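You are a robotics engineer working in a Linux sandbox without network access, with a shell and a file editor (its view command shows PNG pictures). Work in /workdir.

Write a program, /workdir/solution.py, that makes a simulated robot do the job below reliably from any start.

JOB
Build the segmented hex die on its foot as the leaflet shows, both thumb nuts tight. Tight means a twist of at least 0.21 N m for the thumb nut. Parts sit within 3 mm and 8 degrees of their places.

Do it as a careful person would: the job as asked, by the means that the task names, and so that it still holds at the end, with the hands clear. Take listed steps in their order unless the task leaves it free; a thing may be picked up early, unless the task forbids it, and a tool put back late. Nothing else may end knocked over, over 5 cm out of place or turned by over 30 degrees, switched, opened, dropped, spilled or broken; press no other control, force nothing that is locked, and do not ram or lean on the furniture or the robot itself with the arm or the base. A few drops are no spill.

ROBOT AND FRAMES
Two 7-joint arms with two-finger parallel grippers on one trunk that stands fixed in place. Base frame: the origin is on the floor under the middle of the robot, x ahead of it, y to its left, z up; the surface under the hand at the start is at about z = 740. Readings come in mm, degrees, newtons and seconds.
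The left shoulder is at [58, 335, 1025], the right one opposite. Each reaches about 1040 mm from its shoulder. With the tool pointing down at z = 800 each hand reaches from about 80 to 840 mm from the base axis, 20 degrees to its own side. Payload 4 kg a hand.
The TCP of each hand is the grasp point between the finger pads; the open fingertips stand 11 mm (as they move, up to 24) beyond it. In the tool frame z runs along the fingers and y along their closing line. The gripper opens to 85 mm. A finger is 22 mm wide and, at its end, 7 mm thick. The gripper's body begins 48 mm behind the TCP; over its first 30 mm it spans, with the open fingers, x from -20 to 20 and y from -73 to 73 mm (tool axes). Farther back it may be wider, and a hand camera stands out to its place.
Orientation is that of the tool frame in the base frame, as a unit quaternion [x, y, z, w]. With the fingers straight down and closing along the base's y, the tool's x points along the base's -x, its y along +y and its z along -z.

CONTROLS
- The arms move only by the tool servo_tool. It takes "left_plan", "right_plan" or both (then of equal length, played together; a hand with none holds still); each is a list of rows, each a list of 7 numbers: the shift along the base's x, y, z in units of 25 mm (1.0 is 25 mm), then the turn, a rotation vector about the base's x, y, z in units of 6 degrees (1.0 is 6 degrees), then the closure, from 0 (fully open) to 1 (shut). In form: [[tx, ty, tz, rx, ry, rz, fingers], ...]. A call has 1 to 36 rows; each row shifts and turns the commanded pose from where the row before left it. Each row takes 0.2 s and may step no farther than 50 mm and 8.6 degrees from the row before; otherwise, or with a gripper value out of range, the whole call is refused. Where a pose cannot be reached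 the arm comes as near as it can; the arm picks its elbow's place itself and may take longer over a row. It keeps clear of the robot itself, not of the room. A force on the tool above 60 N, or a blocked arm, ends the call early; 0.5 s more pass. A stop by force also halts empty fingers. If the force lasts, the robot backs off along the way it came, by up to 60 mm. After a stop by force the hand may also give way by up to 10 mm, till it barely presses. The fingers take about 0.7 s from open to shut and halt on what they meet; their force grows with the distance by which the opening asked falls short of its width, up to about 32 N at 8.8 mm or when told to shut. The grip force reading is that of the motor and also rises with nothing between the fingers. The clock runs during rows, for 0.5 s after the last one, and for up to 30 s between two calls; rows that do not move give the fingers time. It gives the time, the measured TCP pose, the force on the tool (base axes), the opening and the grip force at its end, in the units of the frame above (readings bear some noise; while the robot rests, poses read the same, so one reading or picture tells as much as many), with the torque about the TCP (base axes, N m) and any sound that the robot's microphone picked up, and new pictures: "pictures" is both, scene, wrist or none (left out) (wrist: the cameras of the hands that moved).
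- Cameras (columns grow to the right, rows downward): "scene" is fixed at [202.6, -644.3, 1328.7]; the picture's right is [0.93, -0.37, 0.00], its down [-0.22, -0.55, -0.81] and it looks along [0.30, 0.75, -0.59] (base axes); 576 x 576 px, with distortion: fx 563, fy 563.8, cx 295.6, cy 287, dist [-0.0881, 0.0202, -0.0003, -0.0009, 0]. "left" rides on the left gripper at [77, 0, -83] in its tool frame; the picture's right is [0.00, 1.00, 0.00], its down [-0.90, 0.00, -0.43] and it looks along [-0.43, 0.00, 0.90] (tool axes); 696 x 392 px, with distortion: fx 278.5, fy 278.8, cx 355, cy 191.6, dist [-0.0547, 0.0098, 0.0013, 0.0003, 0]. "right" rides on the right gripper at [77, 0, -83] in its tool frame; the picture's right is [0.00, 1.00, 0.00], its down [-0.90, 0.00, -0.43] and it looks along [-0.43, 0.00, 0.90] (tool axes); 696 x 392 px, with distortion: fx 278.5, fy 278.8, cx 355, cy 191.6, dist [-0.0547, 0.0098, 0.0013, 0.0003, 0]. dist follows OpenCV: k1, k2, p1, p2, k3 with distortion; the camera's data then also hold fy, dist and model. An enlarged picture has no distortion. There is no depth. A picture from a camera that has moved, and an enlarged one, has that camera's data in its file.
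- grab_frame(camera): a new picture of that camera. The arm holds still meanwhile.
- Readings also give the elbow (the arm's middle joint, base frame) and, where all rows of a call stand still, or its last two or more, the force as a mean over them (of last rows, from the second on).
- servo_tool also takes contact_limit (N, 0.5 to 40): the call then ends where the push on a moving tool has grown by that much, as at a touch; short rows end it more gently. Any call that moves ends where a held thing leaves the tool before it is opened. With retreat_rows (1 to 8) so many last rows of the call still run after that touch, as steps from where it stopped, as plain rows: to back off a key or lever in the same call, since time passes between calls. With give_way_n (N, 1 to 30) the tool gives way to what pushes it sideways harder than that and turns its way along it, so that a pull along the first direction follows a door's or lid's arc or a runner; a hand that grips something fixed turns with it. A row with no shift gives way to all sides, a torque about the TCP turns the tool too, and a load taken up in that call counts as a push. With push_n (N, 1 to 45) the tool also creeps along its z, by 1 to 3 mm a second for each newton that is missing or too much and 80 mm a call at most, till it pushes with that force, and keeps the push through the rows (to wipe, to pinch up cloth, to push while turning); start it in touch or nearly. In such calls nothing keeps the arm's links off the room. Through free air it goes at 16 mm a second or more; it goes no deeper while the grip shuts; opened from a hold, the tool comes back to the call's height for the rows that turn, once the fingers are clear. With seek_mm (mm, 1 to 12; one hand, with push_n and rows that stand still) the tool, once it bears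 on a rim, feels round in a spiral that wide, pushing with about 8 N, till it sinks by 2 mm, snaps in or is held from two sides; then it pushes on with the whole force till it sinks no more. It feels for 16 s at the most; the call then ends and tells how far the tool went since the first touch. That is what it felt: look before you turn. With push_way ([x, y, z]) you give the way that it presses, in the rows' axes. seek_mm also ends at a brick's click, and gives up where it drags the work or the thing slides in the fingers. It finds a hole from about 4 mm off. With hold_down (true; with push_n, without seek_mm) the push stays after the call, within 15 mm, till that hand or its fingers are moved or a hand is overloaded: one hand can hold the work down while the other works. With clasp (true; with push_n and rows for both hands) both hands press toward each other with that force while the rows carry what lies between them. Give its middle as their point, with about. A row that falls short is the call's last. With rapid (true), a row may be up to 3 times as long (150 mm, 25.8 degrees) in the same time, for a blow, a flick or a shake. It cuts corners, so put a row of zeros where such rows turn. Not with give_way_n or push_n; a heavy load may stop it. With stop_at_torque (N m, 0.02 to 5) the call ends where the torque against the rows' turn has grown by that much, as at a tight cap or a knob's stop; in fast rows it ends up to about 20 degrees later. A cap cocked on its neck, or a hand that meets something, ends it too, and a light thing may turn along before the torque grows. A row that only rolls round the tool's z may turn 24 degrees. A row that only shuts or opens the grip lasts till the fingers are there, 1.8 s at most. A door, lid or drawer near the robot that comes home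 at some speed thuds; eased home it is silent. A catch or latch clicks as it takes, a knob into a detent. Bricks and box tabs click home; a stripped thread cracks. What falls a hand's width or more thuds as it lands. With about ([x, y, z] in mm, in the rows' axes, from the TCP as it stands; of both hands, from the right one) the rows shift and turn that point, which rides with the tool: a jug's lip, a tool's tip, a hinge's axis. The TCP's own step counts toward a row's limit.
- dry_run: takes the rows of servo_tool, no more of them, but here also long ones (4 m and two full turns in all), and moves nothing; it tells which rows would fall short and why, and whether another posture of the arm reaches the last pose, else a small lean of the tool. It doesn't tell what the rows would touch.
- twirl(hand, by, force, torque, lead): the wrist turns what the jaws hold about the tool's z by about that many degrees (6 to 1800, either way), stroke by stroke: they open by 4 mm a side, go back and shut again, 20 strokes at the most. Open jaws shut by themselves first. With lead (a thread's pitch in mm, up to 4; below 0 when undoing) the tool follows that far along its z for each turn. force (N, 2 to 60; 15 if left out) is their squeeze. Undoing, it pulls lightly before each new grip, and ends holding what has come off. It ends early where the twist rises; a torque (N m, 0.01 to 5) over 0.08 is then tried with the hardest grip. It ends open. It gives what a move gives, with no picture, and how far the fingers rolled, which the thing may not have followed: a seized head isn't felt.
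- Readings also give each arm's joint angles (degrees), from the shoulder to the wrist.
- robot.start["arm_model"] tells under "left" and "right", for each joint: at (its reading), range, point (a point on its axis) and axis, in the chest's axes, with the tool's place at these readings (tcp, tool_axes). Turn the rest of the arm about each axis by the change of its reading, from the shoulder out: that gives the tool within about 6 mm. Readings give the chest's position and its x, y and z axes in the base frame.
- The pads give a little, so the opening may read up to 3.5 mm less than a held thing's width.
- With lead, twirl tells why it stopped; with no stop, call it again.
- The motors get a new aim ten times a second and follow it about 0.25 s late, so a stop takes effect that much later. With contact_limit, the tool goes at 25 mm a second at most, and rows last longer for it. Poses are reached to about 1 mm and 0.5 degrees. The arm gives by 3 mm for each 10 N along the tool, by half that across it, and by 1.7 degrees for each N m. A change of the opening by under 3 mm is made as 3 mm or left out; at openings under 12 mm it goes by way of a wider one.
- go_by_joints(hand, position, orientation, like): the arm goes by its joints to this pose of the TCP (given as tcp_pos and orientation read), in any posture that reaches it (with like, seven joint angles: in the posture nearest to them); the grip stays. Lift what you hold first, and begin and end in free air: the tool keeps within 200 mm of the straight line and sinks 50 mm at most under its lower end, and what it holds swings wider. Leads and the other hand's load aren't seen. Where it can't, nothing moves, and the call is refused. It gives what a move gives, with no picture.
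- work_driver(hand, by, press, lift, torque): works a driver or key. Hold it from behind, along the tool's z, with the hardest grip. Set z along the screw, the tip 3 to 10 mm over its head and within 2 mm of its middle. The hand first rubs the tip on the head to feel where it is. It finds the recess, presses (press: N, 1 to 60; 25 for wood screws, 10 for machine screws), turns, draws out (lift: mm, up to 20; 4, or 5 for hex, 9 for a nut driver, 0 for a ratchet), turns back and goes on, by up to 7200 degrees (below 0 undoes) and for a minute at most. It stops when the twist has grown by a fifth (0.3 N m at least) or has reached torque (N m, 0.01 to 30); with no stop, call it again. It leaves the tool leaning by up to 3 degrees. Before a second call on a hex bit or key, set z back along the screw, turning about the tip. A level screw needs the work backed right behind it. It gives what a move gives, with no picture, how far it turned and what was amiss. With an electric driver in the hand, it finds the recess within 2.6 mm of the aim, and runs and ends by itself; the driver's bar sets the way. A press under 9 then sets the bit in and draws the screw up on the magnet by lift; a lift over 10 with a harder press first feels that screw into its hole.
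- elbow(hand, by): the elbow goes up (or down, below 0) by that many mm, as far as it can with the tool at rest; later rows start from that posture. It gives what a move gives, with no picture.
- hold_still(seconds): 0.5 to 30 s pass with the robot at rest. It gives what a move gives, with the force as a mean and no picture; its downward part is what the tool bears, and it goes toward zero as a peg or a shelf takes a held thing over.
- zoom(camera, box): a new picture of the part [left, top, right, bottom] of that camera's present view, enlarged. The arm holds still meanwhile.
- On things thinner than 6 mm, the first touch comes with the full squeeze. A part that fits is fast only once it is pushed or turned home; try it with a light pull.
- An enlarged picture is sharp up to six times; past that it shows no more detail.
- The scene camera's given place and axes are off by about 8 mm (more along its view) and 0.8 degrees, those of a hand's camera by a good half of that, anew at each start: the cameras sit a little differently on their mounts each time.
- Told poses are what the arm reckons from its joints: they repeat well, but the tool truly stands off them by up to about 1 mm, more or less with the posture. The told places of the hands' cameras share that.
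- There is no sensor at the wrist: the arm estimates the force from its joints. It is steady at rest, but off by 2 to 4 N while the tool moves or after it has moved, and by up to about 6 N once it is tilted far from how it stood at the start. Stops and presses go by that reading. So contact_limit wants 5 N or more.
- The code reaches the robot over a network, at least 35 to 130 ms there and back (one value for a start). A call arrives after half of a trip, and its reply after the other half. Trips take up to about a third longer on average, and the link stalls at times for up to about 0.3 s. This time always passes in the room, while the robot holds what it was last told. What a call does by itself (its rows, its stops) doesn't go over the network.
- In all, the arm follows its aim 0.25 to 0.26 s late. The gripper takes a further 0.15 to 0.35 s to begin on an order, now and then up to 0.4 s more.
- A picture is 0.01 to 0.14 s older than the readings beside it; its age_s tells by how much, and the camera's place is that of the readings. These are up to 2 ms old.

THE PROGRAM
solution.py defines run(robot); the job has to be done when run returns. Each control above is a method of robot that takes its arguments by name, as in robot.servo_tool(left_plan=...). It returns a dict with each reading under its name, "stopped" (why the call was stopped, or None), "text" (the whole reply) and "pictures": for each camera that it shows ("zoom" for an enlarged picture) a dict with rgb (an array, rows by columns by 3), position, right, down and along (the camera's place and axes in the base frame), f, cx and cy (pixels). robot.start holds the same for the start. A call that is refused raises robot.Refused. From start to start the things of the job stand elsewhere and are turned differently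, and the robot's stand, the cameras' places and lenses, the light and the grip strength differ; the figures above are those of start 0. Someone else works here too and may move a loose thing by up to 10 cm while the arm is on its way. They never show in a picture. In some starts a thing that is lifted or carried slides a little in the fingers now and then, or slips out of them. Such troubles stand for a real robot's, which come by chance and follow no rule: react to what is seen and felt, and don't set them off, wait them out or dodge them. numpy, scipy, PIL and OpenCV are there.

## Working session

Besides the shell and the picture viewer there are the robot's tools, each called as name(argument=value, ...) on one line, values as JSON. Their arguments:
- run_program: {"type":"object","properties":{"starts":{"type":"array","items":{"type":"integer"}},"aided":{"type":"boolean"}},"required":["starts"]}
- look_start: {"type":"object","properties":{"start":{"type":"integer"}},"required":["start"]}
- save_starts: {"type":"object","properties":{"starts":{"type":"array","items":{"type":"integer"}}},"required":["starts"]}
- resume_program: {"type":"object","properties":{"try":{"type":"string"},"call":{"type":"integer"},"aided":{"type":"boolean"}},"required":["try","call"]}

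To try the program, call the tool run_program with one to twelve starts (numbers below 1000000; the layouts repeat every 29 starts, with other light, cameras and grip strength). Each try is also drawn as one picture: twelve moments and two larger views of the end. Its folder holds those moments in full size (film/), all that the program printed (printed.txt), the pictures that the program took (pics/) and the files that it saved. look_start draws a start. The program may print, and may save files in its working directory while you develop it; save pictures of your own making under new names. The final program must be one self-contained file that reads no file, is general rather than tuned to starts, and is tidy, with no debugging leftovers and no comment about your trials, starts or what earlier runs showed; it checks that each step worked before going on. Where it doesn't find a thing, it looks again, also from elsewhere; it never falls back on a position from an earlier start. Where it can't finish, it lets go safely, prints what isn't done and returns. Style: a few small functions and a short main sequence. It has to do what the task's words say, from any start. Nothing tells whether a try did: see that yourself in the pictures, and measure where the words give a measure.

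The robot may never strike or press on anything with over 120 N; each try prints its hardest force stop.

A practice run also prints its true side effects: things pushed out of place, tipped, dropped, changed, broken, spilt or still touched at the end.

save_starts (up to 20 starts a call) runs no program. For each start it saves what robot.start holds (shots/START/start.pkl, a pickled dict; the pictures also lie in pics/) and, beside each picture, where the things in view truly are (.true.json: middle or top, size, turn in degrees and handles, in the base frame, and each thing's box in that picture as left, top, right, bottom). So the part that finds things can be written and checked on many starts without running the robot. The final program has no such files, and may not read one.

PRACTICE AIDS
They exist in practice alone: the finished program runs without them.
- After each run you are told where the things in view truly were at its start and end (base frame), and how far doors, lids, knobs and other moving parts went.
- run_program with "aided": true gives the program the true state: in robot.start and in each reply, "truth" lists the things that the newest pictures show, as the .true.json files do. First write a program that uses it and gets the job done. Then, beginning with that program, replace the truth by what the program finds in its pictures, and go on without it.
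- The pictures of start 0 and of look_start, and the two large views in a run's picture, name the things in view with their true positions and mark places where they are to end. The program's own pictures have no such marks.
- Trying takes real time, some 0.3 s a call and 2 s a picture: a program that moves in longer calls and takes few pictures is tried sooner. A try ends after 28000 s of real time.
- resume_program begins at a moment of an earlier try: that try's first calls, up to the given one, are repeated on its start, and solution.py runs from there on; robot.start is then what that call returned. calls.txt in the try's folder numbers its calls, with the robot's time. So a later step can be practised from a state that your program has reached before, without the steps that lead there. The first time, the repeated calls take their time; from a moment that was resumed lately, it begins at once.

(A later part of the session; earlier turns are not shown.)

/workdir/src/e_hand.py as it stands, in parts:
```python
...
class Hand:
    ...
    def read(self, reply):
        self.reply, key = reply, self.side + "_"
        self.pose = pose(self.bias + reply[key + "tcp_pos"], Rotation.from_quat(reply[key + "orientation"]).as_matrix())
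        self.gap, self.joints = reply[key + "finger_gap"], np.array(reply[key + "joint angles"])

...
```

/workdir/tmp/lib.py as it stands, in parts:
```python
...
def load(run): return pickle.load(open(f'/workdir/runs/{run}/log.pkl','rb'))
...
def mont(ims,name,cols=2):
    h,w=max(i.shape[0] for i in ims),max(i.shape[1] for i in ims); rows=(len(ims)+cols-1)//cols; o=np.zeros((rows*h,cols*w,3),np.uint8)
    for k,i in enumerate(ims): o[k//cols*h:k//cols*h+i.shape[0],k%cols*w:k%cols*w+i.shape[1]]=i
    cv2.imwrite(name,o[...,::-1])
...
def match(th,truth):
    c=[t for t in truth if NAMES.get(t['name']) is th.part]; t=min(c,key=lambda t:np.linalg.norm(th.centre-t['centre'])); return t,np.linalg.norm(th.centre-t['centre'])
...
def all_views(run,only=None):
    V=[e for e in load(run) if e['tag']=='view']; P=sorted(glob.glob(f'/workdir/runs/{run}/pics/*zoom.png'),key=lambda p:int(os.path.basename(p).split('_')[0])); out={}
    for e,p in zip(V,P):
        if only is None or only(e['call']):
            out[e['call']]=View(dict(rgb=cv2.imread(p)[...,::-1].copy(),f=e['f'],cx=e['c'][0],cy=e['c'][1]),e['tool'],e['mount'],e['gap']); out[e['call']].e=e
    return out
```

```bash
cd /workdir && grep -v "foot \[" runs/019_start4/notes.txt | grep -v stroke | cut -c1-200 | tail -75 | head -30; grep -n -B6 -A3 "out of reach" runs/019_start4/trace.txt | head -40 | cut -c1-420
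```

```text
[347] gripped 44.00 44.00 [-0.15  0.17 -0.5 ] 0.00 28.00
[349] load 0.61 [0.16 0.08 0.36] [0.22 0.18 0.03] (389.31 115.21 -94.32 -6.44)
[354] load 0.59 [-0.05  0.04  0.02] [-0.14 -0.13  0.03] (371.03 192.03 3.92 322.10)
[356] lowered clamp plate [ 0.35 -0.03  0.3 ] tips 38.88
[363] sits 9 clamp plate 0.63 [0.36 0.39 0.97] 0.72
[363] == step 10 advance clock 740.50 real 1621 cpu 74
[367] close thumb nut 0.56 [329.87   0.93 759.68] [-0. -0. -1.] (left 0.26 () False)
[370] last look (70.85 0.51) [-0.05  0.02  0.2 ]
[373] gripped 28.00 27.40 [-0.16  0.06 -0.02] 0.00 27.70
[375] load 0.53 [0.35 0.09 0.03] [ 0.13 -0.99 -0.05] (77.92 68.90 68.93 4.27)
[380] load 0.58 [ 0.29 -0.05 -0.28] [0.08 0.33 0.  ] (91.98 79.71 78.69 79.41)
[382] lowered thumb nut [ 0.01 -0.42  7.97] tips 59.22
[430] SITS NOT 10 thumb nut 0.56 [-0.14  0.27  0.3 ] 0.55
[430] == step 10 advance clock 880.40 real 2084 cpu 76
[460] sits 10 thumb nut 0.57 [-0.18  0.53  0.59] 1.11
[460] == step 11 advance clock 947.80 real 2280 cpu 77
[464] close thumb nut 0.50 [310.06 269.18 753.39] [ 1.   -0.02  0.  ] (right 14.44 ([-0. -0. -1.] [-1.  0.  0.]) False)
[467] TROUBLE the right hand was stopped: out of reach
[467] == step 11 recover clock 969.80 real 2320 cpu 78
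[472] around [305.46 269.41 760.68] ((nut 0.53 [310 270 753]))
[472] == step 11 advance clock 980.20 real 2338 cpu 78
[477] close thumb nut 0.53 [310.16 269.01 753.37] [ 1. -0. -0.] (right 14.44 ([-0. -0. -1.] [-1.  0. -0.]) False)
[480] TROUBLE the right hand was stopped: out of reach
[480] == step 11 recover clock 1015.00 real 2385 cpu 79
[485] around [305.1  269.76 760.68] ((nut 0.53 [311 270 753]))
[485] == step 11 advance clock 1025.50 real 2401 cpu 80
[490] close thumb nut 0.51 [310.26 269.16 753.37] [1.   0.01 0.  ] (right 14.44 ([-0. -0. -1.] [-1.  0.  0.]) False)
[493] TROUBLE the right hand was stopped: out of reach
[493] == step 11 recover clock 1060.00 real 2449 cpu 81
[498] around [305.14 269.05 760.68] ((nut 0.52 [311 270 753]))
345-459 go_by_joints l rows1 d[0 0 0] c0.00 {'position': [455.39070593728235, 110.48720742446125, 979.8832192447005]} -> [455.1, 110.3, 980.3] F[0.6, 0.6, 0.9] gap85.2 
346-461 go_by_joints l rows1 d[0 0 0] c0.00 {'position': [309.8734998026879, 269.7897409966874, 903.6021526845471]} -> [309.7, 269.7, 904.1] F[0.9, 0.3, 1.1] gap85.2 
347-463 go_by_joints l rows1 d[0 0 0] c0.00 {'position': [309.8734998026879, 269.7897409966874, 903.6021526845471]} -> [309.9, 269.9, 903.7] F[0.8, 0.5, 1.6] gap85.2 
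348-465 go_by_joints l rows1 d[0 0 0] c0.00 {'position': [379.4365461298419, 600.5889558794829, 1080.1999999999998]} -> [379.1, 600.8, 1080.1] F[0.7, 0.1, 0.7] gap85.2 
349-466 go_by_joints r rows1 d[0 0 0] c0.00 {'position': [292.746307888983, 269.6809820159003, 849.5291198226074]} -> [292.8, 269.7, 849.7] F[-3.5, -0.9, 3.2] gap85.2 
350-467 servo_tool r rows2 d[  0.   0. -35.] c0.00 {} -> [293.0, 269.8, 835.5] F[-3.0, 0.3, 1.6] gap85.2 
351:      right hand out of reach, approached as far as the arm can: row 1 (row 1: the arm would meet the other arm; short by 3.0 mm and 0.0 degrees)
352-468 servo_tool r rows6 d[-0. -0. 50.] c0.00 {} -> [293.1, 269.1, 885.0] F[-1.2, -0.3, -0.5] gap85.2 
353-469 go_by_joints r rows1 d[0 0 0] c0.00 {'position': [305.45888589655, 269.4132849181118, 965.6832192447006]} -> [305.3, 269.7, 966.5] F[-0.6, 0.6, 0.7] gap85.2 
354-471 go_by_joints r rows1 d[0 0 0] c0.00 {'position': [305.45888589655, 269.4132849181118, 965.6832192447006]} -> [305.9, 269.3, 966.0] F[-1.7, 0.2, -1.0] gap85.2 
355-473 go_by_joints r rows1 d[0 0 0] c0.00 {'position': [380.0, -600.0, 1080.0]} -> [380.1, -600.2, 1079.7] F[-2.3, 1.8, 0.0] gap85.2 
356-474 go_by_joints l rows1 d[0 0 0] c0.00 {'position': [309.88485254183325, 270.5188572077189, 903.604568221987]} -> [309.6, 270.5, 904.0] F[1.8, 1.5, 0.5] gap85.2 
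357-476 go_by_joints l rows1 d[0 0 0] c0.00 {'position': [309.88485254183325, 270.5188572077189, 903.604568221987]} -> [309.6, 270.4, 904.1] F[0.6, 1.0, 0.5] gap85.2 
358-478 go_by_joints l rows1 d[0 0 0] c0.00 {'position': [379.4365461298419, 600.5889558794829, 1080.1999999999998]} -> [379.4, 600.3, 1080.5] F[0.8, 0.6, 1.5] gap85.2 
359-479 go_by_joints r rows1 d[0 0 0] c0.00 {'position': [292.84277541330175, 269.4720885748918, 849.5128559109339]} -> [292.5, 269.5, 849.5] F[-3.2, 0.9, -1.0] gap85.2 
360-480 servo_tool r rows2 d[  0.   0. -35.] c0.00 {} -> [292.6, 270.1, 834.1] F[-3.4, 2.8, 1.1] gap85.2 
361:      right hand out of reach, approached as far as the arm can: row 2 (row 2: the arm would meet the other arm; short by 17.0 mm and 0.0 degrees)
362-481 servo_tool r rows6 d[ 0.   0.1 50. ] c0.00 {} -> [292.7, 269.0, 883.9] F[-3.5, 0.1, 0.5] gap85.2 
363-482 go_by_joints r rows1 d[0 0 0] c0.00 {'position': [305.102823943845, 269.7644754861682, 965.6832192447006]} -> [305.1, 269.7, 965.7] F[0.2, 0.4, 0.7] gap85.2 
364-484 go_by_joints r rows1 d[0 0 0] c0.00 {'position': [305.102823943845, 269.7644754861682, 965.6832192447006]} -> [305.0, 270.2, 966.3] F[-1.9, 0.8, 1.2] gap85.2 
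365-486 go_by_joints r rows1 d[0 0 0] c0.00 {'position': [380.0, -600.0, 1080.0]} -> [379.7, -600.5, 1080.4] F[-2.8, -0.5, 1.9] gap85.2 
366-487 go_by_joints l rows1 d[0 0 0] c0.00 {'position': [309.9446543545983, 270.4629157532157, 903.5716635228645]} -> [310.3, 269.9, 904.0] F[1.0, 0.6, 1.3] gap85.2 
367-489 go_by_joints l rows1 d[0 0 0] c0.00 {'position': [309.9446543545983, 270.4629157532157, 903.5716635228645]} -> [310.1, 270.7, 903.9] F[0.9, 1.1, 0.9] gap85.2 
368-491 go_by_joints l rows1 d[0 0 0] c0.00 {'position': [379.4365461298419, 600.5889558794829, 1080.1999999999998]} -> [379.1, 600.5, 1080.4] F[0.5, -0.4, 0.4] gap85.2 
369-492 go_by_joints r rows1 d[0 0 0] c0.00 {'position': [292.949000653474, 269.58466580049, 849.5120033183377]} -> [292.6, 269.9, 849.8] F[-3.0, 0.6, 1.0] gap85.2 
370-493 servo_tool r rows2 d[  0.   0. -35.] c0.00 {} -> [292.6, 269.4, 834.1] F[-2.6, 0.7, -0.5] gap85.2 
371:      right hand out of reach, approached as far as the arm can: row 2 (row 2: the arm would meet the other arm; short by 17.0 mm and 0.0 degrees)
372-494 servo_tool r rows5 d[ 0.    0.07 50.  ] c0.00 {} -> [293.4, 269.6, 884.3] F[-2.1, 0.1, 1.3] gap85.2 
373-495 go_by_joints r rows1 d[0 0 0] c0.00 {'position': [305.1441095956104, 269.05111957446974, 965.6832192447006]} -> [305.2, 269.4, 965.4] F[-2.7, 1.2, 2.7] gap85.2 
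374-497 go_by_joints r rows1 d[0 0 0] c0.00 {'position': [305.1441095956104, 269.05111957446974, 965.6832192447006]} -> [304.6, 269.1, 965.5] F[-2.3, 1.1, 1.1] gap85.2 
375-499 go_by_joints r rows1 d[0 0 0] c0.00 {'position': [380.0, -600.0, 1080.0]} -> [380.0, -599.9, 1080.3] F[-2.9, 0.3, 0.3] gap85.2 
376-500 go_by_joints l rows1 d[0 0 0] c0.00 {'position': [309.9399881740763, 270.4821983224025, 903.5581007673824]} -> [309.5, 269.6, 903.9] F[0.5, 2.0, 0.5] gap85.2 
377-502 go_by_joints l rows1 d[0 0 0] c0.00 {'position': [309.9399881740763, 270.4821983224025, 903.5581007673824]} -> [310.1, 270.4, 903.8] F[0.1, 0.9, 1.5] gap85.2 
378-504 go_by_joints l rows1 d[0 0 0] c0.00 {'position': [379.4365461298419, 600.5889558794829, 1080.1999999999998]} -> [379.7, 600.8, 1079.7] F[1.3, -0.5, 0.3] gap85.2 
379-505 go_by_joints r rows1 d[0 0 0] c0.00 {'position': [292.82941049689884, 269.40997183658646, 849.5023818261262]} -> [292.2, 269.5, 850.1] F[-3.3, 2.7, -0.8] gap85.2 
380-506 servo_tool r rows2 d[  0.   0. -35.] c0.00 {} -> [292.6, 269.7, 822.5] F[-2.2, 1.2, 0.8] gap85.2 
381:      right hand out of reach, approached as far as the arm can: row 2 (row 2: the arm would meet the other arm; short by 9.0 mm and 0.0 degrees)
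382-507 servo_tool r rows5 d[ 0.    0.01 50.  ] c0.00 {} -> [292.5, 269.2, 873.8] F[-1.4, 0.1, -0.3] gap85.2 
383-508 go_by_joints r rows1 d[0 0 0] c0.00 {'position': [305.01970910655587, 269.41355951707885, 965.6832192447006]} -> [304.7, 269.1, 965.4] F[-2.4, -0.6, 1.1] gap85.2 
384-510 go_by_joints r rows1 d[0 0 0] c0.00 {'position': [305.01970910655587, 269.41355951707885, 965.6832192447006]} -> [304.9, 269.4, 965.6] F[-1.9, 0.3, 1.0] gap85.2 
```

```bash
cd /workdir && cat > tmp/v.py <<'EOF'
import sys; exec(open('/workdir/tmp/lib.py').read())
run=sys.argv[1]; a,b=int(sys.argv[2]),int(sys.argv[3])
V=all_views(run,lambda c:a<=c<=b); print(list(V))
ims=[]
for c,v in V.items():
    im=v.rgb.copy(); cv2.putText(im,str(c),(5,20),0,0.7,(255,255,0),2); ims.append(im)
mont(ims[:6],'/workdir/tmp/a.png',2)
EOF
python tmp/v.py 019_start8 216 224; grep -v "foot \[" runs/019_start8/notes.txt | cut -c1-200 | sed -n 141,215p; grep -h "gone" runs/019_start*/notes.txt
```

```text
[218, 220, 222, 224]
[398] landed [ 0.13  0.5  -0.09] [562.41 -88.66 770.18] 24.76 [-0. -0. -1.]
[400] == step 1 advance clock 748.30 real 1874 cpu 84
[405] close segment 0.69 [562.36 -88.18 770.18] [ 0. -0. -1.] (right 0.29 () False)
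[408] last look (91.16 0.77) [0.22 0.02 0.06]
[411] gripped 13.70 13.60 [-0.03  0.29 -0.67] 0.00 36.40
[413] load 0.78 [-0.01  0.07  0.28] [-0.47 -0.54  0.03] (91.49 1.40 1.65 78.75)
[417] load 0.74 [ 0.08  0.02 -0.1 ] [-0.09  0.05  0.02] (84.64 4.45 33.17 6.58)
[421] lowered segment [0.49 0.31 4.61] tips 27.93
[424] dropped in 0.00
[430] sits 1 segment 0.56 [ 2.11 -0.65 -0.25] 5.78
[430] sits 0 segment 0.57 [-0.95 -0.59  0.01] 2.10
[430] sits 2 segment 0.57 [-0.91 -0.76  0.  ] 3.22
[430] sits 3 segment 0.51 [-0.05 -1.59  0.6 ] 3.02
[430] == step 4 advance clock 793.80 real 1998 cpu 85
[449] survey ((ate 0.57 [542 111 765]) (ing 0.58 [338  19 765]) (her 0.68 [418  75 757]) (nut 0.64 [290  81 748]) (bar 0.60 [ 543 -189  782]) (ent 0.63 [430   7 759]) (nut 0.52 [355 217 754]))
[453] close segment 0.64 [430.07   6.48 758.91] [ 1.   -0.08  0.  ] (left 15.57 ([-0. -0. -1.] [ 1.    0.08 -0.  ]) True)
[457] last look (77.46 0.62) [ 0.08 -0.06 -0.04]
[461] gripped 22.10 23.70 [0.17 0.24 1.22] 20.00 36.40
[463] load 0.48 [-0.63 -1.07  3.85] [-20.28   1.38   6.31] (-13.78 38.70 37.38 28.72)
[469] TROUBLE the left hand was stopped: out of reach
[469] == step 4 recover clock 920.20 real 2285 cpu 115
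[470] load 0.73 [ 1.64 -0.9  -2.75] [ 2.61 -0.72  1.44] (96.92 80.10 81.72 18.09)
[470] REFUSED go_by_joints it found no way there; nothing moved
[470] REFUSED go_by_joints it found no way there; nothing moved
[470] REFUSED go_by_joints it found no way there; nothing moved
[470] REFUSED go_by_joints it found no way there; nothing moved
[471] REFUSED go_by_joints it found no way there; nothing moved
[472] REFUSED go_by_joints it found no way there; nothing moved
[473] REFUSED go_by_joints it found no way there; nothing moved
[473] REFUSED go_by_joints it found no way there; nothing moved
[473] REFUSED go_by_joints it found no way there; nothing moved
[474] REFUSED go_by_joints it found no way there; nothing moved
[475] REFUSED go_by_joints it found no way there; nothing moved
[476] REFUSED go_by_joints it found no way there; nothing moved
[476] TROUBLE the left hand finds no clear way
[476] == step 4 recover clock 927.20 real 2316 cpu 116
[477] load 0.75 [-0.36 -0.13  0.42] [ 0.34 -0.    0.08] (102.06 68.48 88.29 88.24)
[477] REFUSED go_by_joints it found no way there; nothing moved
[477] REFUSED go_by_joints it found no way there; nothing moved
[477] REFUSED go_by_joints it found no way there; nothing moved
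[477] REFUSED go_by_joints it found no way there; nothing moved
[477] REFUSED go_by_joints it found no way there; nothing moved
[477] REFUSED go_by_joints it found no way there; nothing moved
[477] REFUSED go_by_joints it found no way there; nothing moved
[477] REFUSED go_by_joints it found no way there; nothing moved
[477] REFUSED go_by_joints it found no way there; nothing moved
[477] REFUSED go_by_joints it found no way there; nothing moved
[477] REFUSED go_by_joints it found no way there; nothing moved
[477] REFUSED go_by_joints it found no way there; nothing moved
[477] TROUBLE the left hand finds no clear way
[477] == step 4 recover clock 927.20 real 2329 cpu 116
[478] load 0.74 [-0.05  0.    0.05] [ 0.08 -0.04 -0.  ] (100.60 86.71 86.76 73.27)
[478] REFUSED go_by_joints it found no way there; nothing moved
[478] REFUSED go_by_joints it found no way there; nothing moved
[478] REFUSED go_by_joints it found no way there; nothing moved
[478] REFUSED go_by_joints it found no way there; nothing moved
[478] REFUSED go_by_joints it found no way there; nothing moved
[478] REFUSED go_by_joints it found no way there; nothing moved
[478] REFUSED go_by_joints it found no way there; nothing moved
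[478] REFUSED go_by_joints it found no way there; nothing moved
[478] REFUSED go_by_joints it found no way there; nothing moved
[478] REFUSED go_by_joints it found no way there; nothing moved
[478] REFUSED go_by_joints it found no way there; nothing moved
[478] REFUSED go_by_joints it found no way there; nothing moved
[478] TROUBLE the left hand finds no clear way
[478] == step 4 recover clock 927.20 real 2342 cpu 117
[479] load 0.75 [ 0.03 -0.02 -0.04] [0.03 0.01 0.02] (101.01 73.08 73.21 72.49)
[479] REFUSED go_by_joints it found no way there; nothing moved
[479] REFUSED go_by_joints it found no way there; nothing moved
[479] REFUSED go_by_joints it found no way there; nothing moved
[479] REFUSED go_by_joints it found no way there; nothing moved
[479] REFUSED go_by_joints it found no way there; nothing moved
[479] REFUSED go_by_joints it found no way there; nothing moved
[479] REFUSED go_by_joints it found no way there; nothing moved
[479] REFUSED go_by_joints it found no way there; nothing moved
[567] gone thumb nut [234.43  95.13 750.01]
```

View /workdir/tmp/a.png

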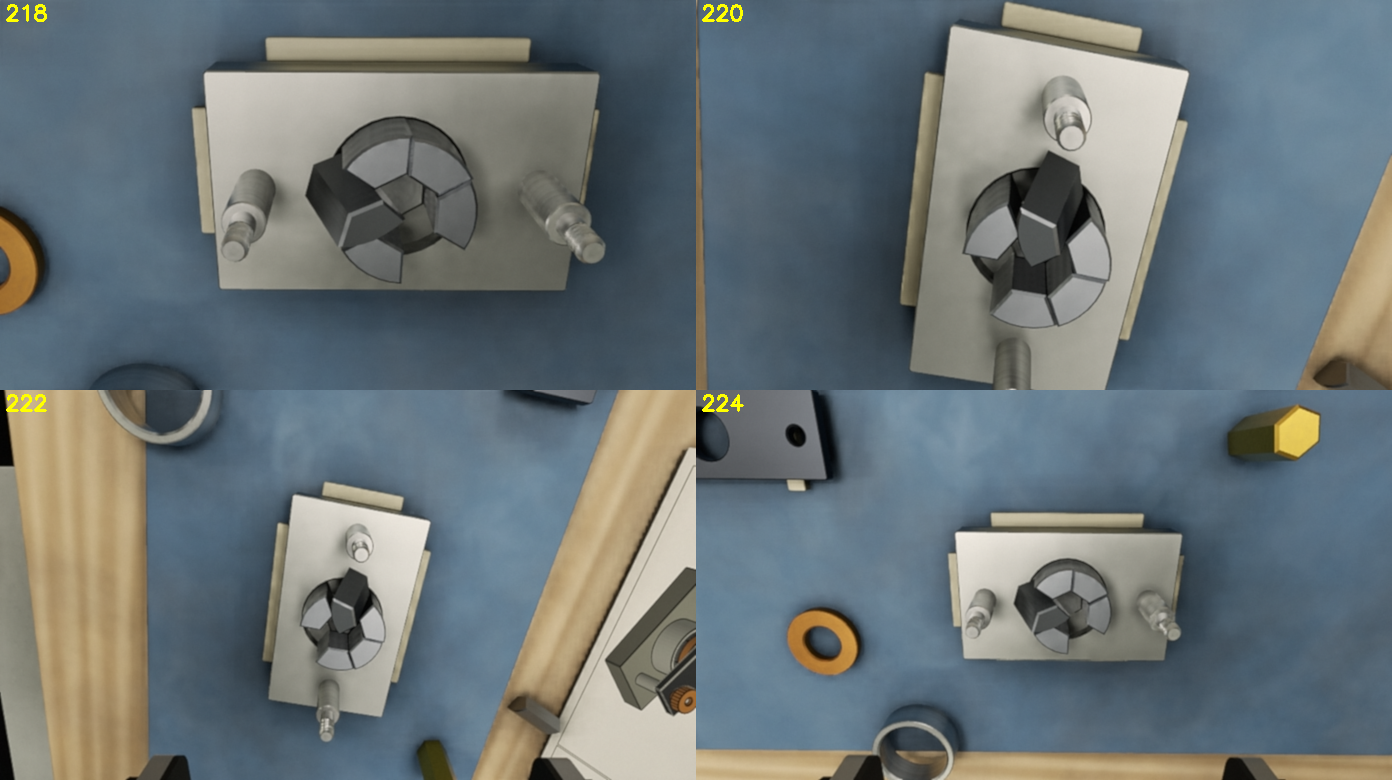

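```bash
cd /workdir && grep -A14 "^461 " runs/019_start8/trace.txt | cut -c1-330; grep -h "out of reach" runs/0*/trace.txt | sed 's/.*(row [0-9]*: //; s/; short.*//' | sort | uniq -c; grep -c REFUSED runs/019*/notes.txt; grep -h REFUSED runs/0*/notes.txt | cut -d' ' -f2- | sort | uniq -c; python - <<'EOF'
import pickle
s=pickle.load(open('/workdir/shots/0/start.pkl','rb'))
print(s['arm_model']['left']); print([k for k in s])
EOF
```

```text
461 servo_tool l rows1 d[0. 0. 0.] c1.00 {} -> [428.7, 21.4, 779.9] F[-1.4, 1.3, 7.1] gap22.1 
462 servo_tool l rows6 d[-0. -0. 45.] c1.00 {} -> [428.3, 21.0, 822.6] F[0.2, -1.3, -1.3] gap21.1 
464 servo_tool l rows1 d[ 0.    0.   22.11] c1.00 {} -> [428.1, 21.0, 845.5] F[-0.2, -0.1, 0.1] gap21.1 
465 servo_tool l rows2 d[ 0.  0. 35.] c1.00 {} -> [428.5, 21.4, 879.7] F[0.0, -0.8, -0.1] gap21.1 
466 servo_tool l rows2 d[ 0.  0. 40.] c1.00 {} -> [428.7, 20.8, 920.0] F[-0.7, 0.3, -0.1] gap21.1 
467 servo_tool l rows2 d[ 0.  0. 50.] c1.00 {} -> [428.1, 21.1, 969.9] F[-0.7, -0.2, -1.6] gap21.1 
468 go_by_joints l rows1 d[0 0 0] c0.00 {'position': [325.7953750323177, -119.93005516954793, 970.0139542173092]} -> [325.8, -119.9, 969.9] F[-1.9, -0.8, 1.0] gap21.1 
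469 servo_tool l rows7 d[   0.    0. -160.] c1.00 {} -> [325.8, -119.7, 936.0] F[-2.3, -1.5, 2.2] gap21.1 
      left hand out of reach, approached as far as the arm can: row 2 (row 2: the arm would meet the other arm; short by 11.0 mm and 0.0 degrees)
471 servo_tool l rows2 d[ 0.    0.   31.27] c1.00 {} -> [326.0, -119.4, 967.3] F[-2.8, 0.1, 2.2] gap21.1 
472 servo_tool l rows3 d[ 0.  0. 60.] c1.00 {} -> [326.2, -119.7, 1026.6] F[-1.1, -1.3, 1.2] gap21.1 
473 servo_tool l rows4 d[ 0.  0. 80.] c1.00 {} -> [325.5, -120.2, 1107.3] F[-2.2, 0.5, 0.8] gap21.1 
474 servo_tool l rows1 d[ 0.    0.   22.53] c1.00 {} -> [325.6, -119.9, 1129.2] F[-2.2, 0.4, 0.8] gap21.1 
475 servo_tool l rows2 d[ 0.  0. 40.] c1.00 {} -> [326.0, -119.4, 1169.6] F[-1.7, -0.5, -1.0] gap21.1 
476 servo_tool l rows2 d[ 0.  0. 50.] c1.00 {} -> [326.0, -119.4, 1219.4] F[-1.4, -1.4, -0.8] gap21.1 
     13 the arm would meet the other arm
runs/019_start0/notes.txt:0
runs/019_start1/notes.txt:4
runs/019_start13/notes.txt:0
runs/019_start2/notes.txt:0
runs/019_start4/notes.txt:0
runs/019_start5/notes.txt:0
runs/019_start6/notes.txt:0
runs/019_start8/notes.txt:64
     68 REFUSED go_by_joints it found no way there; nothing moved
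{'at': [-18.84, 19.82, -40.78, 80.86, 12.88, 84.01, 158.19], 'range': [[-175.0, 175.0], [-126.0, 126.0], [-175.0, 175.0], [2.0, 145.0], [-175.0, 175.0], [-117.0, 117.0], [-175.0, 175.0]], 'point': [[60.0, 330.0, -128.4], [58.3, 335.1, 0.0], [123.7, 364.2, 197.9], [189.1, 381.4, 397.2], [379.7, 299.3, 377.0], [477.6, 260.4, 365.9], [477.6, 260.3, 198.5]], 'axis': [[0.0, 0.0, -1.0], [-0.323, 0.9464, 0.0], [0.3209, 0.1095, 0.9408], [0.3369, 0.9151, -0.2215], [0.9249, -0.3657, -0.1041], [0.3678, 0.9299, 0.0003], [0.0003, 0.0002, -1.0]], 'slides': [False, False, False, False, False, False, False], 'tcp': [477.6, 260.3, 56.4], 'tool_axes': [[-1.0, -0.0041, -0.0003], [-0.0041, 1.0, 0.0002], [0.0003, 0.0002, -1.0]]}
['stopped', 'text', 'clock', 'left_tcp_pos', 'left_orientation', 'left_contact_force', 'left_torque', 'left_finger_gap', 'left_finger_force', 'left_joint angles', 'left_elbow', 'right_tcp_pos', 'right_orientation', 'right_contact_force', 'right_torque', 'right_finger_gap', 'right_finger_force', 'right_joint angles', 'right_elbow', 'chest position', 'chest axes', 'pictures', 'arm_model']
```

View /workdir/runs/019_start8/film.png

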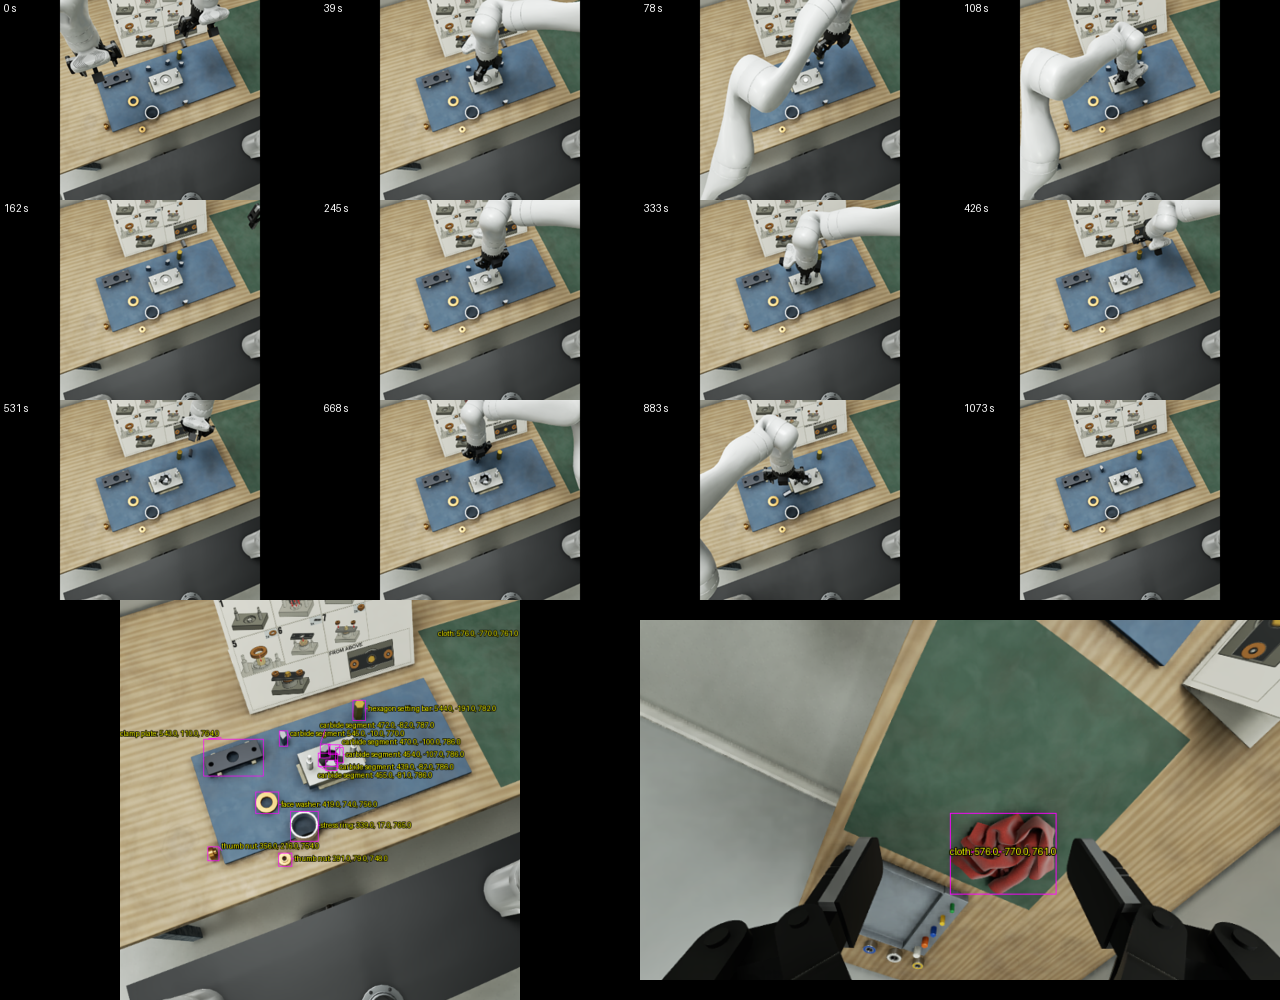

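```bash
cd /workdir && grep -B6 -A4 REFUSED runs/019_start1/notes.txt | cut -c1-200 | head -30; n=$(grep -m1 REFUSED runs/019_start1/notes.txt | sed 's/\[\([0-9]*\)\].*/\1/'); awk -v n=$n '$1>=n-3 && $1<=n+9' runs/019_start1/trace.txt | cut -c1-220; cat tmp/t10.py | head -50
```

```text
[179] sits 2 segment 0.67 [ 0.03 -0.7   0.07] 0.61
[179] == step 4 advance clock 422.60 real 1063 cpu 60
[183] close segment 0.73 [564.99 -41.52 746.75] [-1.   -0.01 -0.  ] (left 12.58 ([-0. -0. -1.] [-1.   -0.01 -0.  ]) False)
[187] last look (77.34 0.70) [-0.18  0.67 -0.19]
[190] gripped 23.70 23.70 [-0.46 -0.27 -0.47] 25.00 41.90
[192] load 0.72 [0.21 0.26 0.49] [-0.21 -0.12 -0.52] (82.11 59.93 70.49 59.90)
[196] REFUSED go_by_joints it found no way there; nothing moved
[200] load 0.74 [ 0.28 -0.06 -0.38] [0.14 0.23 0.27] (86.75 71.29 58.20 74.89)
[201] landed [-0.12 -0.78 -0.52] [ 512.2  -259.65  769.88] 65.12 [-0. -0. -1.]
[203] == step 4 advance clock 466.40 real 1171 cpu 62
[209] close segment 0.67 [ 512.35 -259.33  769.88] [-0. -0. -1.] (right 0.37 () False)
--
[234] sits 3 segment 0.66 [-0.17 -0.52 -0.67] 1.90
[234] == step 5 advance clock 522.00 real 1282 cpu 64
[238] close segment 0.68 [ 249.11 -301.68  746.77] [-1.    0.02 -0.  ] (right 12.80 ([-0. -0. -1.] [-1.   -0.02  0.  ]) False)
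[241] last look (57.28 0.56) [ 0.47 -0.3  -0.03]
[244] gripped 23.70 23.70 [-0.19  0.41  0.05] 35.00 41.90
[246] load 0.67 [ 0.69 -0.16 -0.62] [-0.13 -0.02 -0.34] (75.41 41.24 24.63 37.80)
[247] REFUSED go_by_joints it found no way there; nothing moved
[248] REFUSED go_by_joints it found no way there; nothing moved
[249] REFUSED go_by_joints it found no way there; nothing moved
[253] load 0.82 [ 0.4  -0.01 -0.59] [0.16 0.26 0.06] (101.56 64.69 88.34 66.04)
[254] landed [ 0.51 -0.52  1.29] [ 296.22 -279.85  769.88] 55.02 [-0. -0. -1.]
[256] == step 5 advance clock 572.80 real 1380 cpu 66
[261] close segment 0.63 [ 296.27 -280.86  769.88] [-0. -0. -1.] (left 2.38 () False)
193 servo_tool l rows1 d[ 0.    0.   21.96] c1.00 {} -> [558.6, -41.4, 832.3] F[0.1, 0.1, -2.1] gap23.7 
194 servo_tool l rows2 d[ 0.  0. 35.] c1.00 {} -> [559.0, -41.5, 867.6] F[-1.1, 0.7, -2.8] gap23.7 
195 servo_tool l rows2 d[ 0.  0. 40.] c1.00 {} -> [558.9, -41.0, 907.5] F[-0.9, -0.4, -0.7] gap23.7 
196 servo_tool l rows2 d[ 0.  0. 50.] c1.00 {} -> [558.5, -41.0, 956.9] F[-0.2, -0.7, -1.7] gap23.7 
197 servo_tool l rows3 d[ 0.  0. 60.] c1.00 {} -> [559.1, -41.2, 1017.2] F[-0.3, 0.9, -1.2] gap23.7 
198 go_by_joints l rows1 d[0 0 0] c0.00 {'position': [512.8198029204563, -240.02312835049406, 1017.8215503074633]} -> [513.1, -239.7, 1017.8] F[-0.4, -5.5, -0.8] gap23.7 
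199 servo_tool l rows9 d[   0.    0. -220.] c1.00 {} -> [513.1, -239.8, 798.9] F[1.5, -5.2, -0.8] gap23.7 
201 servo_tool l rows10 d[  0.   0. -30.] c1.00 {'contact_limit': 6} -> [512.7, -240.8, 775.3] F[-0.7, -5.3, 0.1] gap23.7 stopped in row 10 (left hand): the force on the tool changed by as much as was asked; the commande
202 servo_tool l rows1 d[0. 0. 0.] c0.60 {} -> [513.1, -239.7, 775.3] F[-0.5, -6.0, -0.6] gap33.6 
203 servo_tool l rows6 d[-0.49  0.   50.  ] c0.60 {} -> [512.0, -240.5, 824.9] F[0.0, -5.7, 0.5] gap33.6 
204 servo_tool l rows2 d[ 0.   0.  34.6] c0.60 {} -> [512.1, -240.0, 860.3] F[0.5, -6.0, 0.6] gap33.6 
205 go_by_joints l rows1 d[0 0 0] c0.00 {'position': [380.42102786779947, 599.6181621156207, 1079.2]} -> [380.2, 599.6, 1079.4] F[1.0, -0.5, -1.2] gap33.6 
exec(open('tmp/lib.py').read())
class Rb: pass
def hands_of(st):
    rb=Rb(); rb.start=pickle.load(open(f'shots/{st}/start.pkl','rb')); H=[Hand(rb,'right'),Hand(rb,'left')]; H[0].other,H[1].other=H[::-1]; return H
for st,call,z in((1,76,836.6),(5,73,877.3)):
    run=f'009_start{st}'; B=state(run,call); H=hands_of(st); h=H[0]; e=views_of(run)[call]
    tool=e['tool'].copy(); tool[2,3]=z; j0=h.posture(tool)[0]; print(j0, h.limits.T)
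    k,lp,w=e['load']; 
    la=plan_landing(B,widened(B.obstacles(),2),h,PARTS[k],inverse(lp),w,-Z,j0)
    g=shifted(la,22*Z); print(g); j1=h.posture(g)[0]; print(j1)
    for b in np.linspace(j0,j1,8): T,el,wr=h.chain(b); print(T[:3,3],'%.0f'%tilt_of(T),el,wr)
```

```bash
cd /workdir && for s in 0 1 2 4 5 6 13; do echo "start $s grip $(grep -m1 gripped runs/019_start$s/notes.txt | awk '{print $NF}')"; grep -E "stroke|thumb nut 0.*\] [0-9.]+$|lowered thumb" runs/019_start$s/notes.txt | python3 -c "
import sys,re
o=''
for l in sys.stdin:
    if 'stroke' in l:
        m=re.match(r'\[\d+\] stroke \[.*?\] (\S+) (\S+) ?(.*)',l); o+=' %s%s'%(m[2],'*%d'%float(m[1]) if m[3].strip() else '')
    elif 'lowered' in l: o+='\n  rise '+l.split(']')[1].split()[-1]+':'
    else: o+=' | z'+l.split(']')[1].split()[-1]+' |'
print(o.strip('\n'))"; done
```

```text
start 0 grip 31.80
  rise 8.61: -0.06 0.10 -0.07 0.03 -0.01 0.10 -0.11 0.09 0.11 | z0.3 | 0.03 0.09 0.06 -0.47*-128 | z0.15 |
  rise 8.36: -0.05 -0.04 0.04 -0.12 -0.06 -0.07 -0.20 0.15 | z0.49 | 0.11 0.08 0.22 -0.20*-134 | z0.14 |
start 1 grip 41.90
  rise 8.1: -0.10 -0.19 -0.17 -0.15 -0.10 -0.14 -0.18 0.04 | z0.36 | -0.15 0.07 0.01 -0.26*-131 | z0.3 |
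  rise 7.61: 0.07 0.08 0.15 0.23 0.15 0.14 0.18 0.20 | z0.29 | 0.19 0.38 0.29 -0.01*121 | z0.27 |
start 2 grip 20.70
  rise 8.73: -0.03 0.04 -0.21 -0.10 -0.03 -0.06 -0.03 -0.10 0.12 | z0.59 | -0.06 0.03 -0.08 -0.18*-102 | z0.71 |
  rise 8.42: -0.09 -0.04 -0.04 -0.05 -0.10 -0.17 -0.15 -0.01 | z0.35 | 0.07 -0.02 -0.08 -0.06*-117 | z0.91 |
start 4 grip 27.40
  rise 7.97: 0.32 0.24 0.06 0.14 0.11 0.21 0.16 0.18 | z0.3 | 0.30 0.30 0.19 0.17*-129 | z0.59 |
start 5 grip 34.80
  rise 7.9: -0.05 0.09 0.05 -0.03 0.09 0.03 0.02 0.03 | z0.17 | 0.12 0.13 0.10 -0.11*-130 | z0.53 |
  rise 8.29: 0.01 -0.11 -0.09 -0.05 0.12 0.06 -0.03 0.04 | z0.61 | 0.04 0.02 0.13 -0.15*126 | z-0.06 |
start 6 grip 39.50
  rise 7.39: 0.06 -0.04 -0.01 -0.10 0.02 -0.04 0.13 | z0.79 | 0.24 -0.02 0.15 -0.15*-123 | z0.35 |
start 13 grip 28.20
  rise 7.46: -0.05 -0.07 0.06 0.06 -0.05 -0.02 0.04 | z1.88 | 0.01 0.19 | z0.55 | 0.01 0.12 -0.02 -0.23*-126 | z1.16 |
  rise 8.2: -0.18 -0.22 -0.28 -0.29 -0.12 -0.17 -0.15 0.02 | z0.72 | -0.10 -0.25 0.01 -0.25*130 | z0.86 |
```

```bash
cd /workdir && for r in 014 015 016 017 018; do echo "== $r"; cat runs/${r}_start11/notes.txt 2>/dev/null | cut -c1-170 | head -48; done | head -170; cat tmp/x5.py | head -50
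```

```text
== 014
[87] == step 0 clock 405.20 real 30 cpu 0
== 015
[87] == step 0 clock 405.20 real 28 cpu 0
[90] start ({'centre': [555.0, 111.0, 830.0]}) tq 0.30 F [-0.3 -0.3  0.5] gap 34.70 j7 -59.50 [ 1.01 -0.13 20.62] 34
[92] loosen 30 ({'centre': [555.0, 111.0, 830.0]}) tq 0.26 F [ 0.2 -0.8 -0.1] gap 35.30 j7 -84.20 [ 0.21  0.27 20.62] 43
[94] loosen 30 ({'centre': [555.0, 111.0, 830.0]}) tq 0.18 F [ 1.  -0.5 -0.5] gap 35.30 j7 -109.00 [ 0.11  0.37 20.72] 53
[96] loosen 30 ({'centre': [555.0, 111.0, 830.0]}) tq 0.31 F [ 0.3 -1.5  0.3] gap 35.30 j7 -134.60 [-0.09  0.37 20.82] 69
[98] twirl 4 ['fingers rolled: 32.0', 'strokes: 2', 'stopped: the twist at the wrist rose to the torque asked for'] ({'centre': [555.0, 111.0, 830.0]}) tq 0.33 F [ 1.1 -1
[100] twirl 10 ['fingers rolled: 18.0', 'strokes: 2', 'stopped: the twist at the wrist rose to the torque asked for'] ({'centre': [555.0, 111.0, 830.0]}) tq 0.15 F [-0.5 
[105] slow 30 ({'centre': [555.0, 111.0, 830.0]}) tq 0.29 F [ 0.2 -1.   0.5] gap 35.30 j7 -93.80 [-0.09  0.07 20.82] 170
[107] slow 30 ({'centre': [555.0, 111.0, 830.0]}) tq 0.19 F [ 0.5 -1.4 -0.4] gap 35.60 j7 -68.10 [-0.09  0.07 20.92] 179
[109] slow 30 ({'centre': [555.0, 111.0, 830.0]}) tq 0.15 F [ 0.2 -1.5 -1. ] gap 35.60 j7 -43.00 [-0.19  0.07 21.02] 189
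[111] fast 144 ({'centre': [555.0, 111.0, 830.0]}) tq 0.25 F [-0.5  0.  -0.2] gap 34.70 j7 -19.10 [ 0.31 -0.53 21.42] 203
[113] fast 144 ({'centre': [555.0, 111.0, 830.0]}) tq 0.18 F [ 0.2 -0.7 -1.6] gap 35.60 j7 -19.30 [-0.09 -0.73 22.02] 215
[115] impacts 3 ({'centre': [555.0, 111.0, 830.0]}) tq 0.27 F [ 1.  -1.6 -1. ] gap 34.70 j7 -19.20 [ 0.01 -0.13 21.22] 236
[117] impacts 3 ({'centre': [555.0, 111.0, 830.0]}) tq 0.21 F [ 0.3  0.3 -0.4] gap 34.70 j7 -19.60 [-0.09 -0.63 21.52] 255
[123] pushed 30 ({'centre': [555.0, 111.0, 830.0]}) tq 0.41 F [-5.2 -2.7 29.9] gap 0.00 j7 -17.20 [ 1.51 -2.53 32.32] 273
[125] after ({'centre': [555.0, 111.0, 830.0]}) tq 0.19 F [ 0.7 -0.5 -0.3] gap 0.00 j7 -18.50 [-0.49 -0.23 54.02] 277
[128] pushed 45 ({'centre': [555.0, 111.0, 830.0]}) tq 0.47 F [-9.2 -6.5 43.4] gap 0.00 j7 35.60 [-1.49 -4.73 32.32] 291
[130] after ({'centre': [555.0, 111.0, 830.0]}) tq 0.23 F [ 1.6  0.2 -0.8] gap 0.00 j7 34.90 [-1.89  2.57 45.32] 295
== 016
[87] == step 0 clock 405.20 real 28 cpu 1
[90] start (49.00) tq 0.27 F [-0.2 -0.5  0.5] gap 34.70 j7 -59.50 [ 0.01  0.27 20.42] 33
[92] loosen 30 (63.00) tq 0.31 F [ 0.  -0.7  0.1] gap 34.70 j7 -84.30 [ 0.31 -0.43 20.72] 42
[94] loosen 30 (93.00) tq 0.21 F [-0.2 -0.8 -0.6] gap 35.30 j7 -108.90 [ 0.01 -0.13 20.72] 52
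[96] loosen 30 (123.00) tq 0.17 F [-0.1 -1.1 -0.3] gap 35.30 j7 -133.90 [ 0.01 -0.23 20.82] 63
[101] slow 12 held (110.00) tq 0.18 F [ 1.  -1.3 -0.1] gap 28.10 j7 -112.80 [ 0.01 -0.33 20.52] 74
[104] slow 12 held (98.00) tq 0.21 F [ 0.6 -0.3 -0.1] gap 28.10 j7 -102.80 [ 0.01 -0.43 20.52] 88
[107] slow 12 held (87.00) tq 0.28 F [ 0.8 -0.6  0. ] gap 28.10 j7 -93.00 [-0.09 -0.33 20.52] 100
[110] slow 12 held (74.00) tq 0.18 F [ 0.5 -1.2  0.6] gap 28.10 j7 -82.60 [-0.09 -0.33 20.52] 110
[113] slow 12 held (63.00) tq 0.35 F [-0.4  0.   1.4] gap 28.10 j7 -72.80 [-0.19 -0.33 20.52] 120
[116] slow 12 held (54.00) tq 0.35 F [-0.1 -0.8  0.8] gap 27.50 j7 -62.60 [ 0.01 -0.13 20.52] 128
[119] slow 12 held (52.00) tq 0.16 F [ 0.7 -1.5  1.1] gap 28.10 j7 -52.50 [ 0.11 -0.13 20.62] 136
[122] slow 12 held (52.00) tq 0.37 F [ 0.9 -1.1  1.4] gap 28.10 j7 -43.40 [ 0.11 -0.13 20.62] 142
[125] slow 12 held (51.00) tq 0.47 F [ 0.2 -1.   0.3] gap 27.50 j7 -33.20 [ 0.01 -0.13 20.72] 151
[128] fast 144 (49.00) tq 0.28 F [ 0.4 -0.6 -0.8] gap 35.60 j7 -10.50 [ 0.51 -0.73 20.92] 166
[130] fast 144 (49.00) tq 0.27 F [ 0.5 -1.   0.1] gap 34.70 j7 -9.80 [-0.09 -0.23 20.32] 187
[132] impacts 3 (48.00) tq 0.22 F [ 0.6 -0.9 -0.4] gap 35.60 j7 -10.40 [ 0.51  0.17 21.42] 212
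[134] impacts 3 (47.00) tq 0.16 F [-0.1 -1.3 -1.2] gap 35.60 j7 -9.70 [ 0.41 -0.73 21.22] 238
[140] pushed 30 (46.00) tq 0.47 F [-2.2 -4.8 29.2] gap 0.00 j7 -11.40 [ 2.51 -3.93 32.32] 268
[142] after (46.00) tq 0.22 F [ 0.3 -0.5  0. ] gap 0.00 j7 -13.40 [ 0.01 -0.43 63.82] 272
[145] pushed 45 (46.00) tq 0.35 F [-10.8  -7.6  46.7] gap 0.00 j7 40.90 [ 0.71 -7.83 32.32] 292
[147] after (46.00) tq 0.09 F [ 0.2 -0.9  0. ] gap 0.00 j7 39.20 [ 0.31  0.97 55.02] 296
== 017
[87] == step 0 clock 405.20 real 36 cpu 1
[89] start (49.00) tq 0.16 F [ 0.6 -1.3  0.2] gap 34.70 j7 -130.70 [ 0.01  0.47 20.52] 39
[91] slow 140 (47.00) tq 0.42 F [ 3.4 -2.3 -2.5] gap 27.50 j7 -6.00 [ 0.51  0.07 19.32] 82
[93] slow 140 (46.00) tq 0.46 F [-0.5 -1.9 -0.8] gap 28.10 j7 112.70 [-0.19 -0.13 21.02] 124
[96] fast 280 (46.00) tq 0.17 F [-0.5 -0.7  0.4] gap 35.60 j7 -133.00 [ 0.51 -0.13 21.02] 172
[98] fast 280 (45.00) tq 0.37 F [ 0.1 -0.2  0.6] gap 34.70 j7 -131.80 [ 0.91  0.07 20.72] 209
[100] mid 280 (44.00) tq 0.23 F [ 2.   0.5 -1.6] gap 27.50 j7 112.10 [ 0.01  0.17 19.52] 253
[103] loosen 40 (44.00) tq 0.36 F [ 0.5 -1.2  0. ] gap 28.10 j7 78.70 [ 0.21 -0.43 20.62] 273
[105] loosen 40 (45.00) tq 0.16 F [ 2.1 -0.8 -0.4] gap 27.50 j7 45.40 [ 0.41 -0.33 20.82] 284
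[107] loosen 40 (45.00) tq 0.21 F [ 1.2  0.1 -0.5] gap 28.10 j7 10.10 [-0.19 -0.03 20.92] 294
[109] loosen 40 (45.00) tq 0.14 F [ 0.2 -1.2 -0.7] gap 28.10 j7 -23.90 [-0.19 -0.33 20.92] 303
[111] loosen 40 (46.00) tq 0.12 F [ 1.4 -0.2 -0.1] gap 27.50 j7 -59.00 [ 0.41  0.07 20.82] 312
[113] loosen 40 (46.00) tq 0.35 F [ 1.4  0.3 -0.5] gap 28.10 j7 -95.20 [ 0.41 -0.53 20.92] 321
[115] loosen 40 (46.00) tq 0.19 F [ 1.3 -0.8  0.4] gap 28.10 j7 -131.90 [ 0.31 -0.33 20.92] 334
== 018
def tq(hand): return hand.reply[hand.side+'_torque'][2]
def F(hand): return np.array(hand.reply[hand.side+'_contact_force'])
def ORDER(bench,hands,step):
    hand=hands[1]; hand.aim=hand.pose; OPEN=hand.closure=1-35/85
    seat=bench.foot@PLACES[10][1]
    def theta(tag):
        r=hand.robot.grab_frame(camera='left')
        note(tag,[t['yaw'] for t in r.get('truth') or [] if t['name']=='thumb nut' and np.linalg.norm(t['centre']-seat[:3,3])<20],'tq',tq(hand),'F',F(hand),'gap',hand.gap,'j7',hand.joints[6],hand.pose[:3,3]-seat[:3,3],'%.0f'%(time.time()-T0))
    def rows(deg,step,c):
        n=int(np.ceil(abs(deg)/step)); return [[0,0,0,0,0,-deg/n/6,c]]*n
    def go(plan,**k):
        hand.closure=plan[-1][6]
        s=hand.call('servo_tool',hand.aim@pose(rotation=turn(Z,-6*sum(r[5] for r in plan))),left_plan=plan,**k)
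    def centre():
        yaw = np.degrees(np.arctan2(-hand.aim[1, 0], -hand.aim[0, 0]))
        hand.move(upright_tool([*seat[:2, 3], seat[2, 3] - 2.5 + tip_reach(27.4)], yaw))
    S=[[0]*6+[1]]; O=[[0]*6+[OPEN]]
    centre(); hand.roll(120); theta('start')
    for k in range(3): go(S+rows(-30,6,1)+O); theta('loosen 30')
    for f,by in ():
        s=hand.call('twirl',hand.aim,hand='left',by=by,force=f,torque=0.05); hand.aim=hand.pose; theta('twirl %d %s'%(f,hand.reply['text'].split('\n')[-3:]))
    hand.closure=0.5; hand.jaws(35); centre(); hand.roll(-120-hand.joints[6])
    for k in range(9): go(S+rows(12,3,1)); theta('slow 12 held'); go(O)
    for k in range(2): go(S+rows(144,24,1)+O+rows(-144,24,OPEN)); theta('fast 144')
    for k in range(2):
        go((rows(24,24,OPEN)+rows(72,24,1)+O+rows(-96,24,OPEN))*3); theta('impacts 3')
    R=hand.aim[:3,:3]; hand.move(shifted(hand.aim,25*Z)); hand.jaws(0)
    top=pose(seat[:3,3]+(8+tip_reach(0))*Z,R)
    hand.move(shifted(top,1*Z)); hand.roll(-100-hand.joints[6]); 
    for N in (30,45):
        hand.call('servo_tool',hand.aim,left_plan=rows(0.01,1,1)*3+rows(60,6,1),push_n=N); theta('pushed %d'%N); hand.aim=hand.pose
        hand.call('servo_tool',hand.aim,left_plan=[[0,0,1,0,0,0,1]]*2); hand.aim=hand.pose; theta('after'); hand.move(pose(top[:3,3]+1*Z,hand.aim[:3,:3]))
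    raise Done
```

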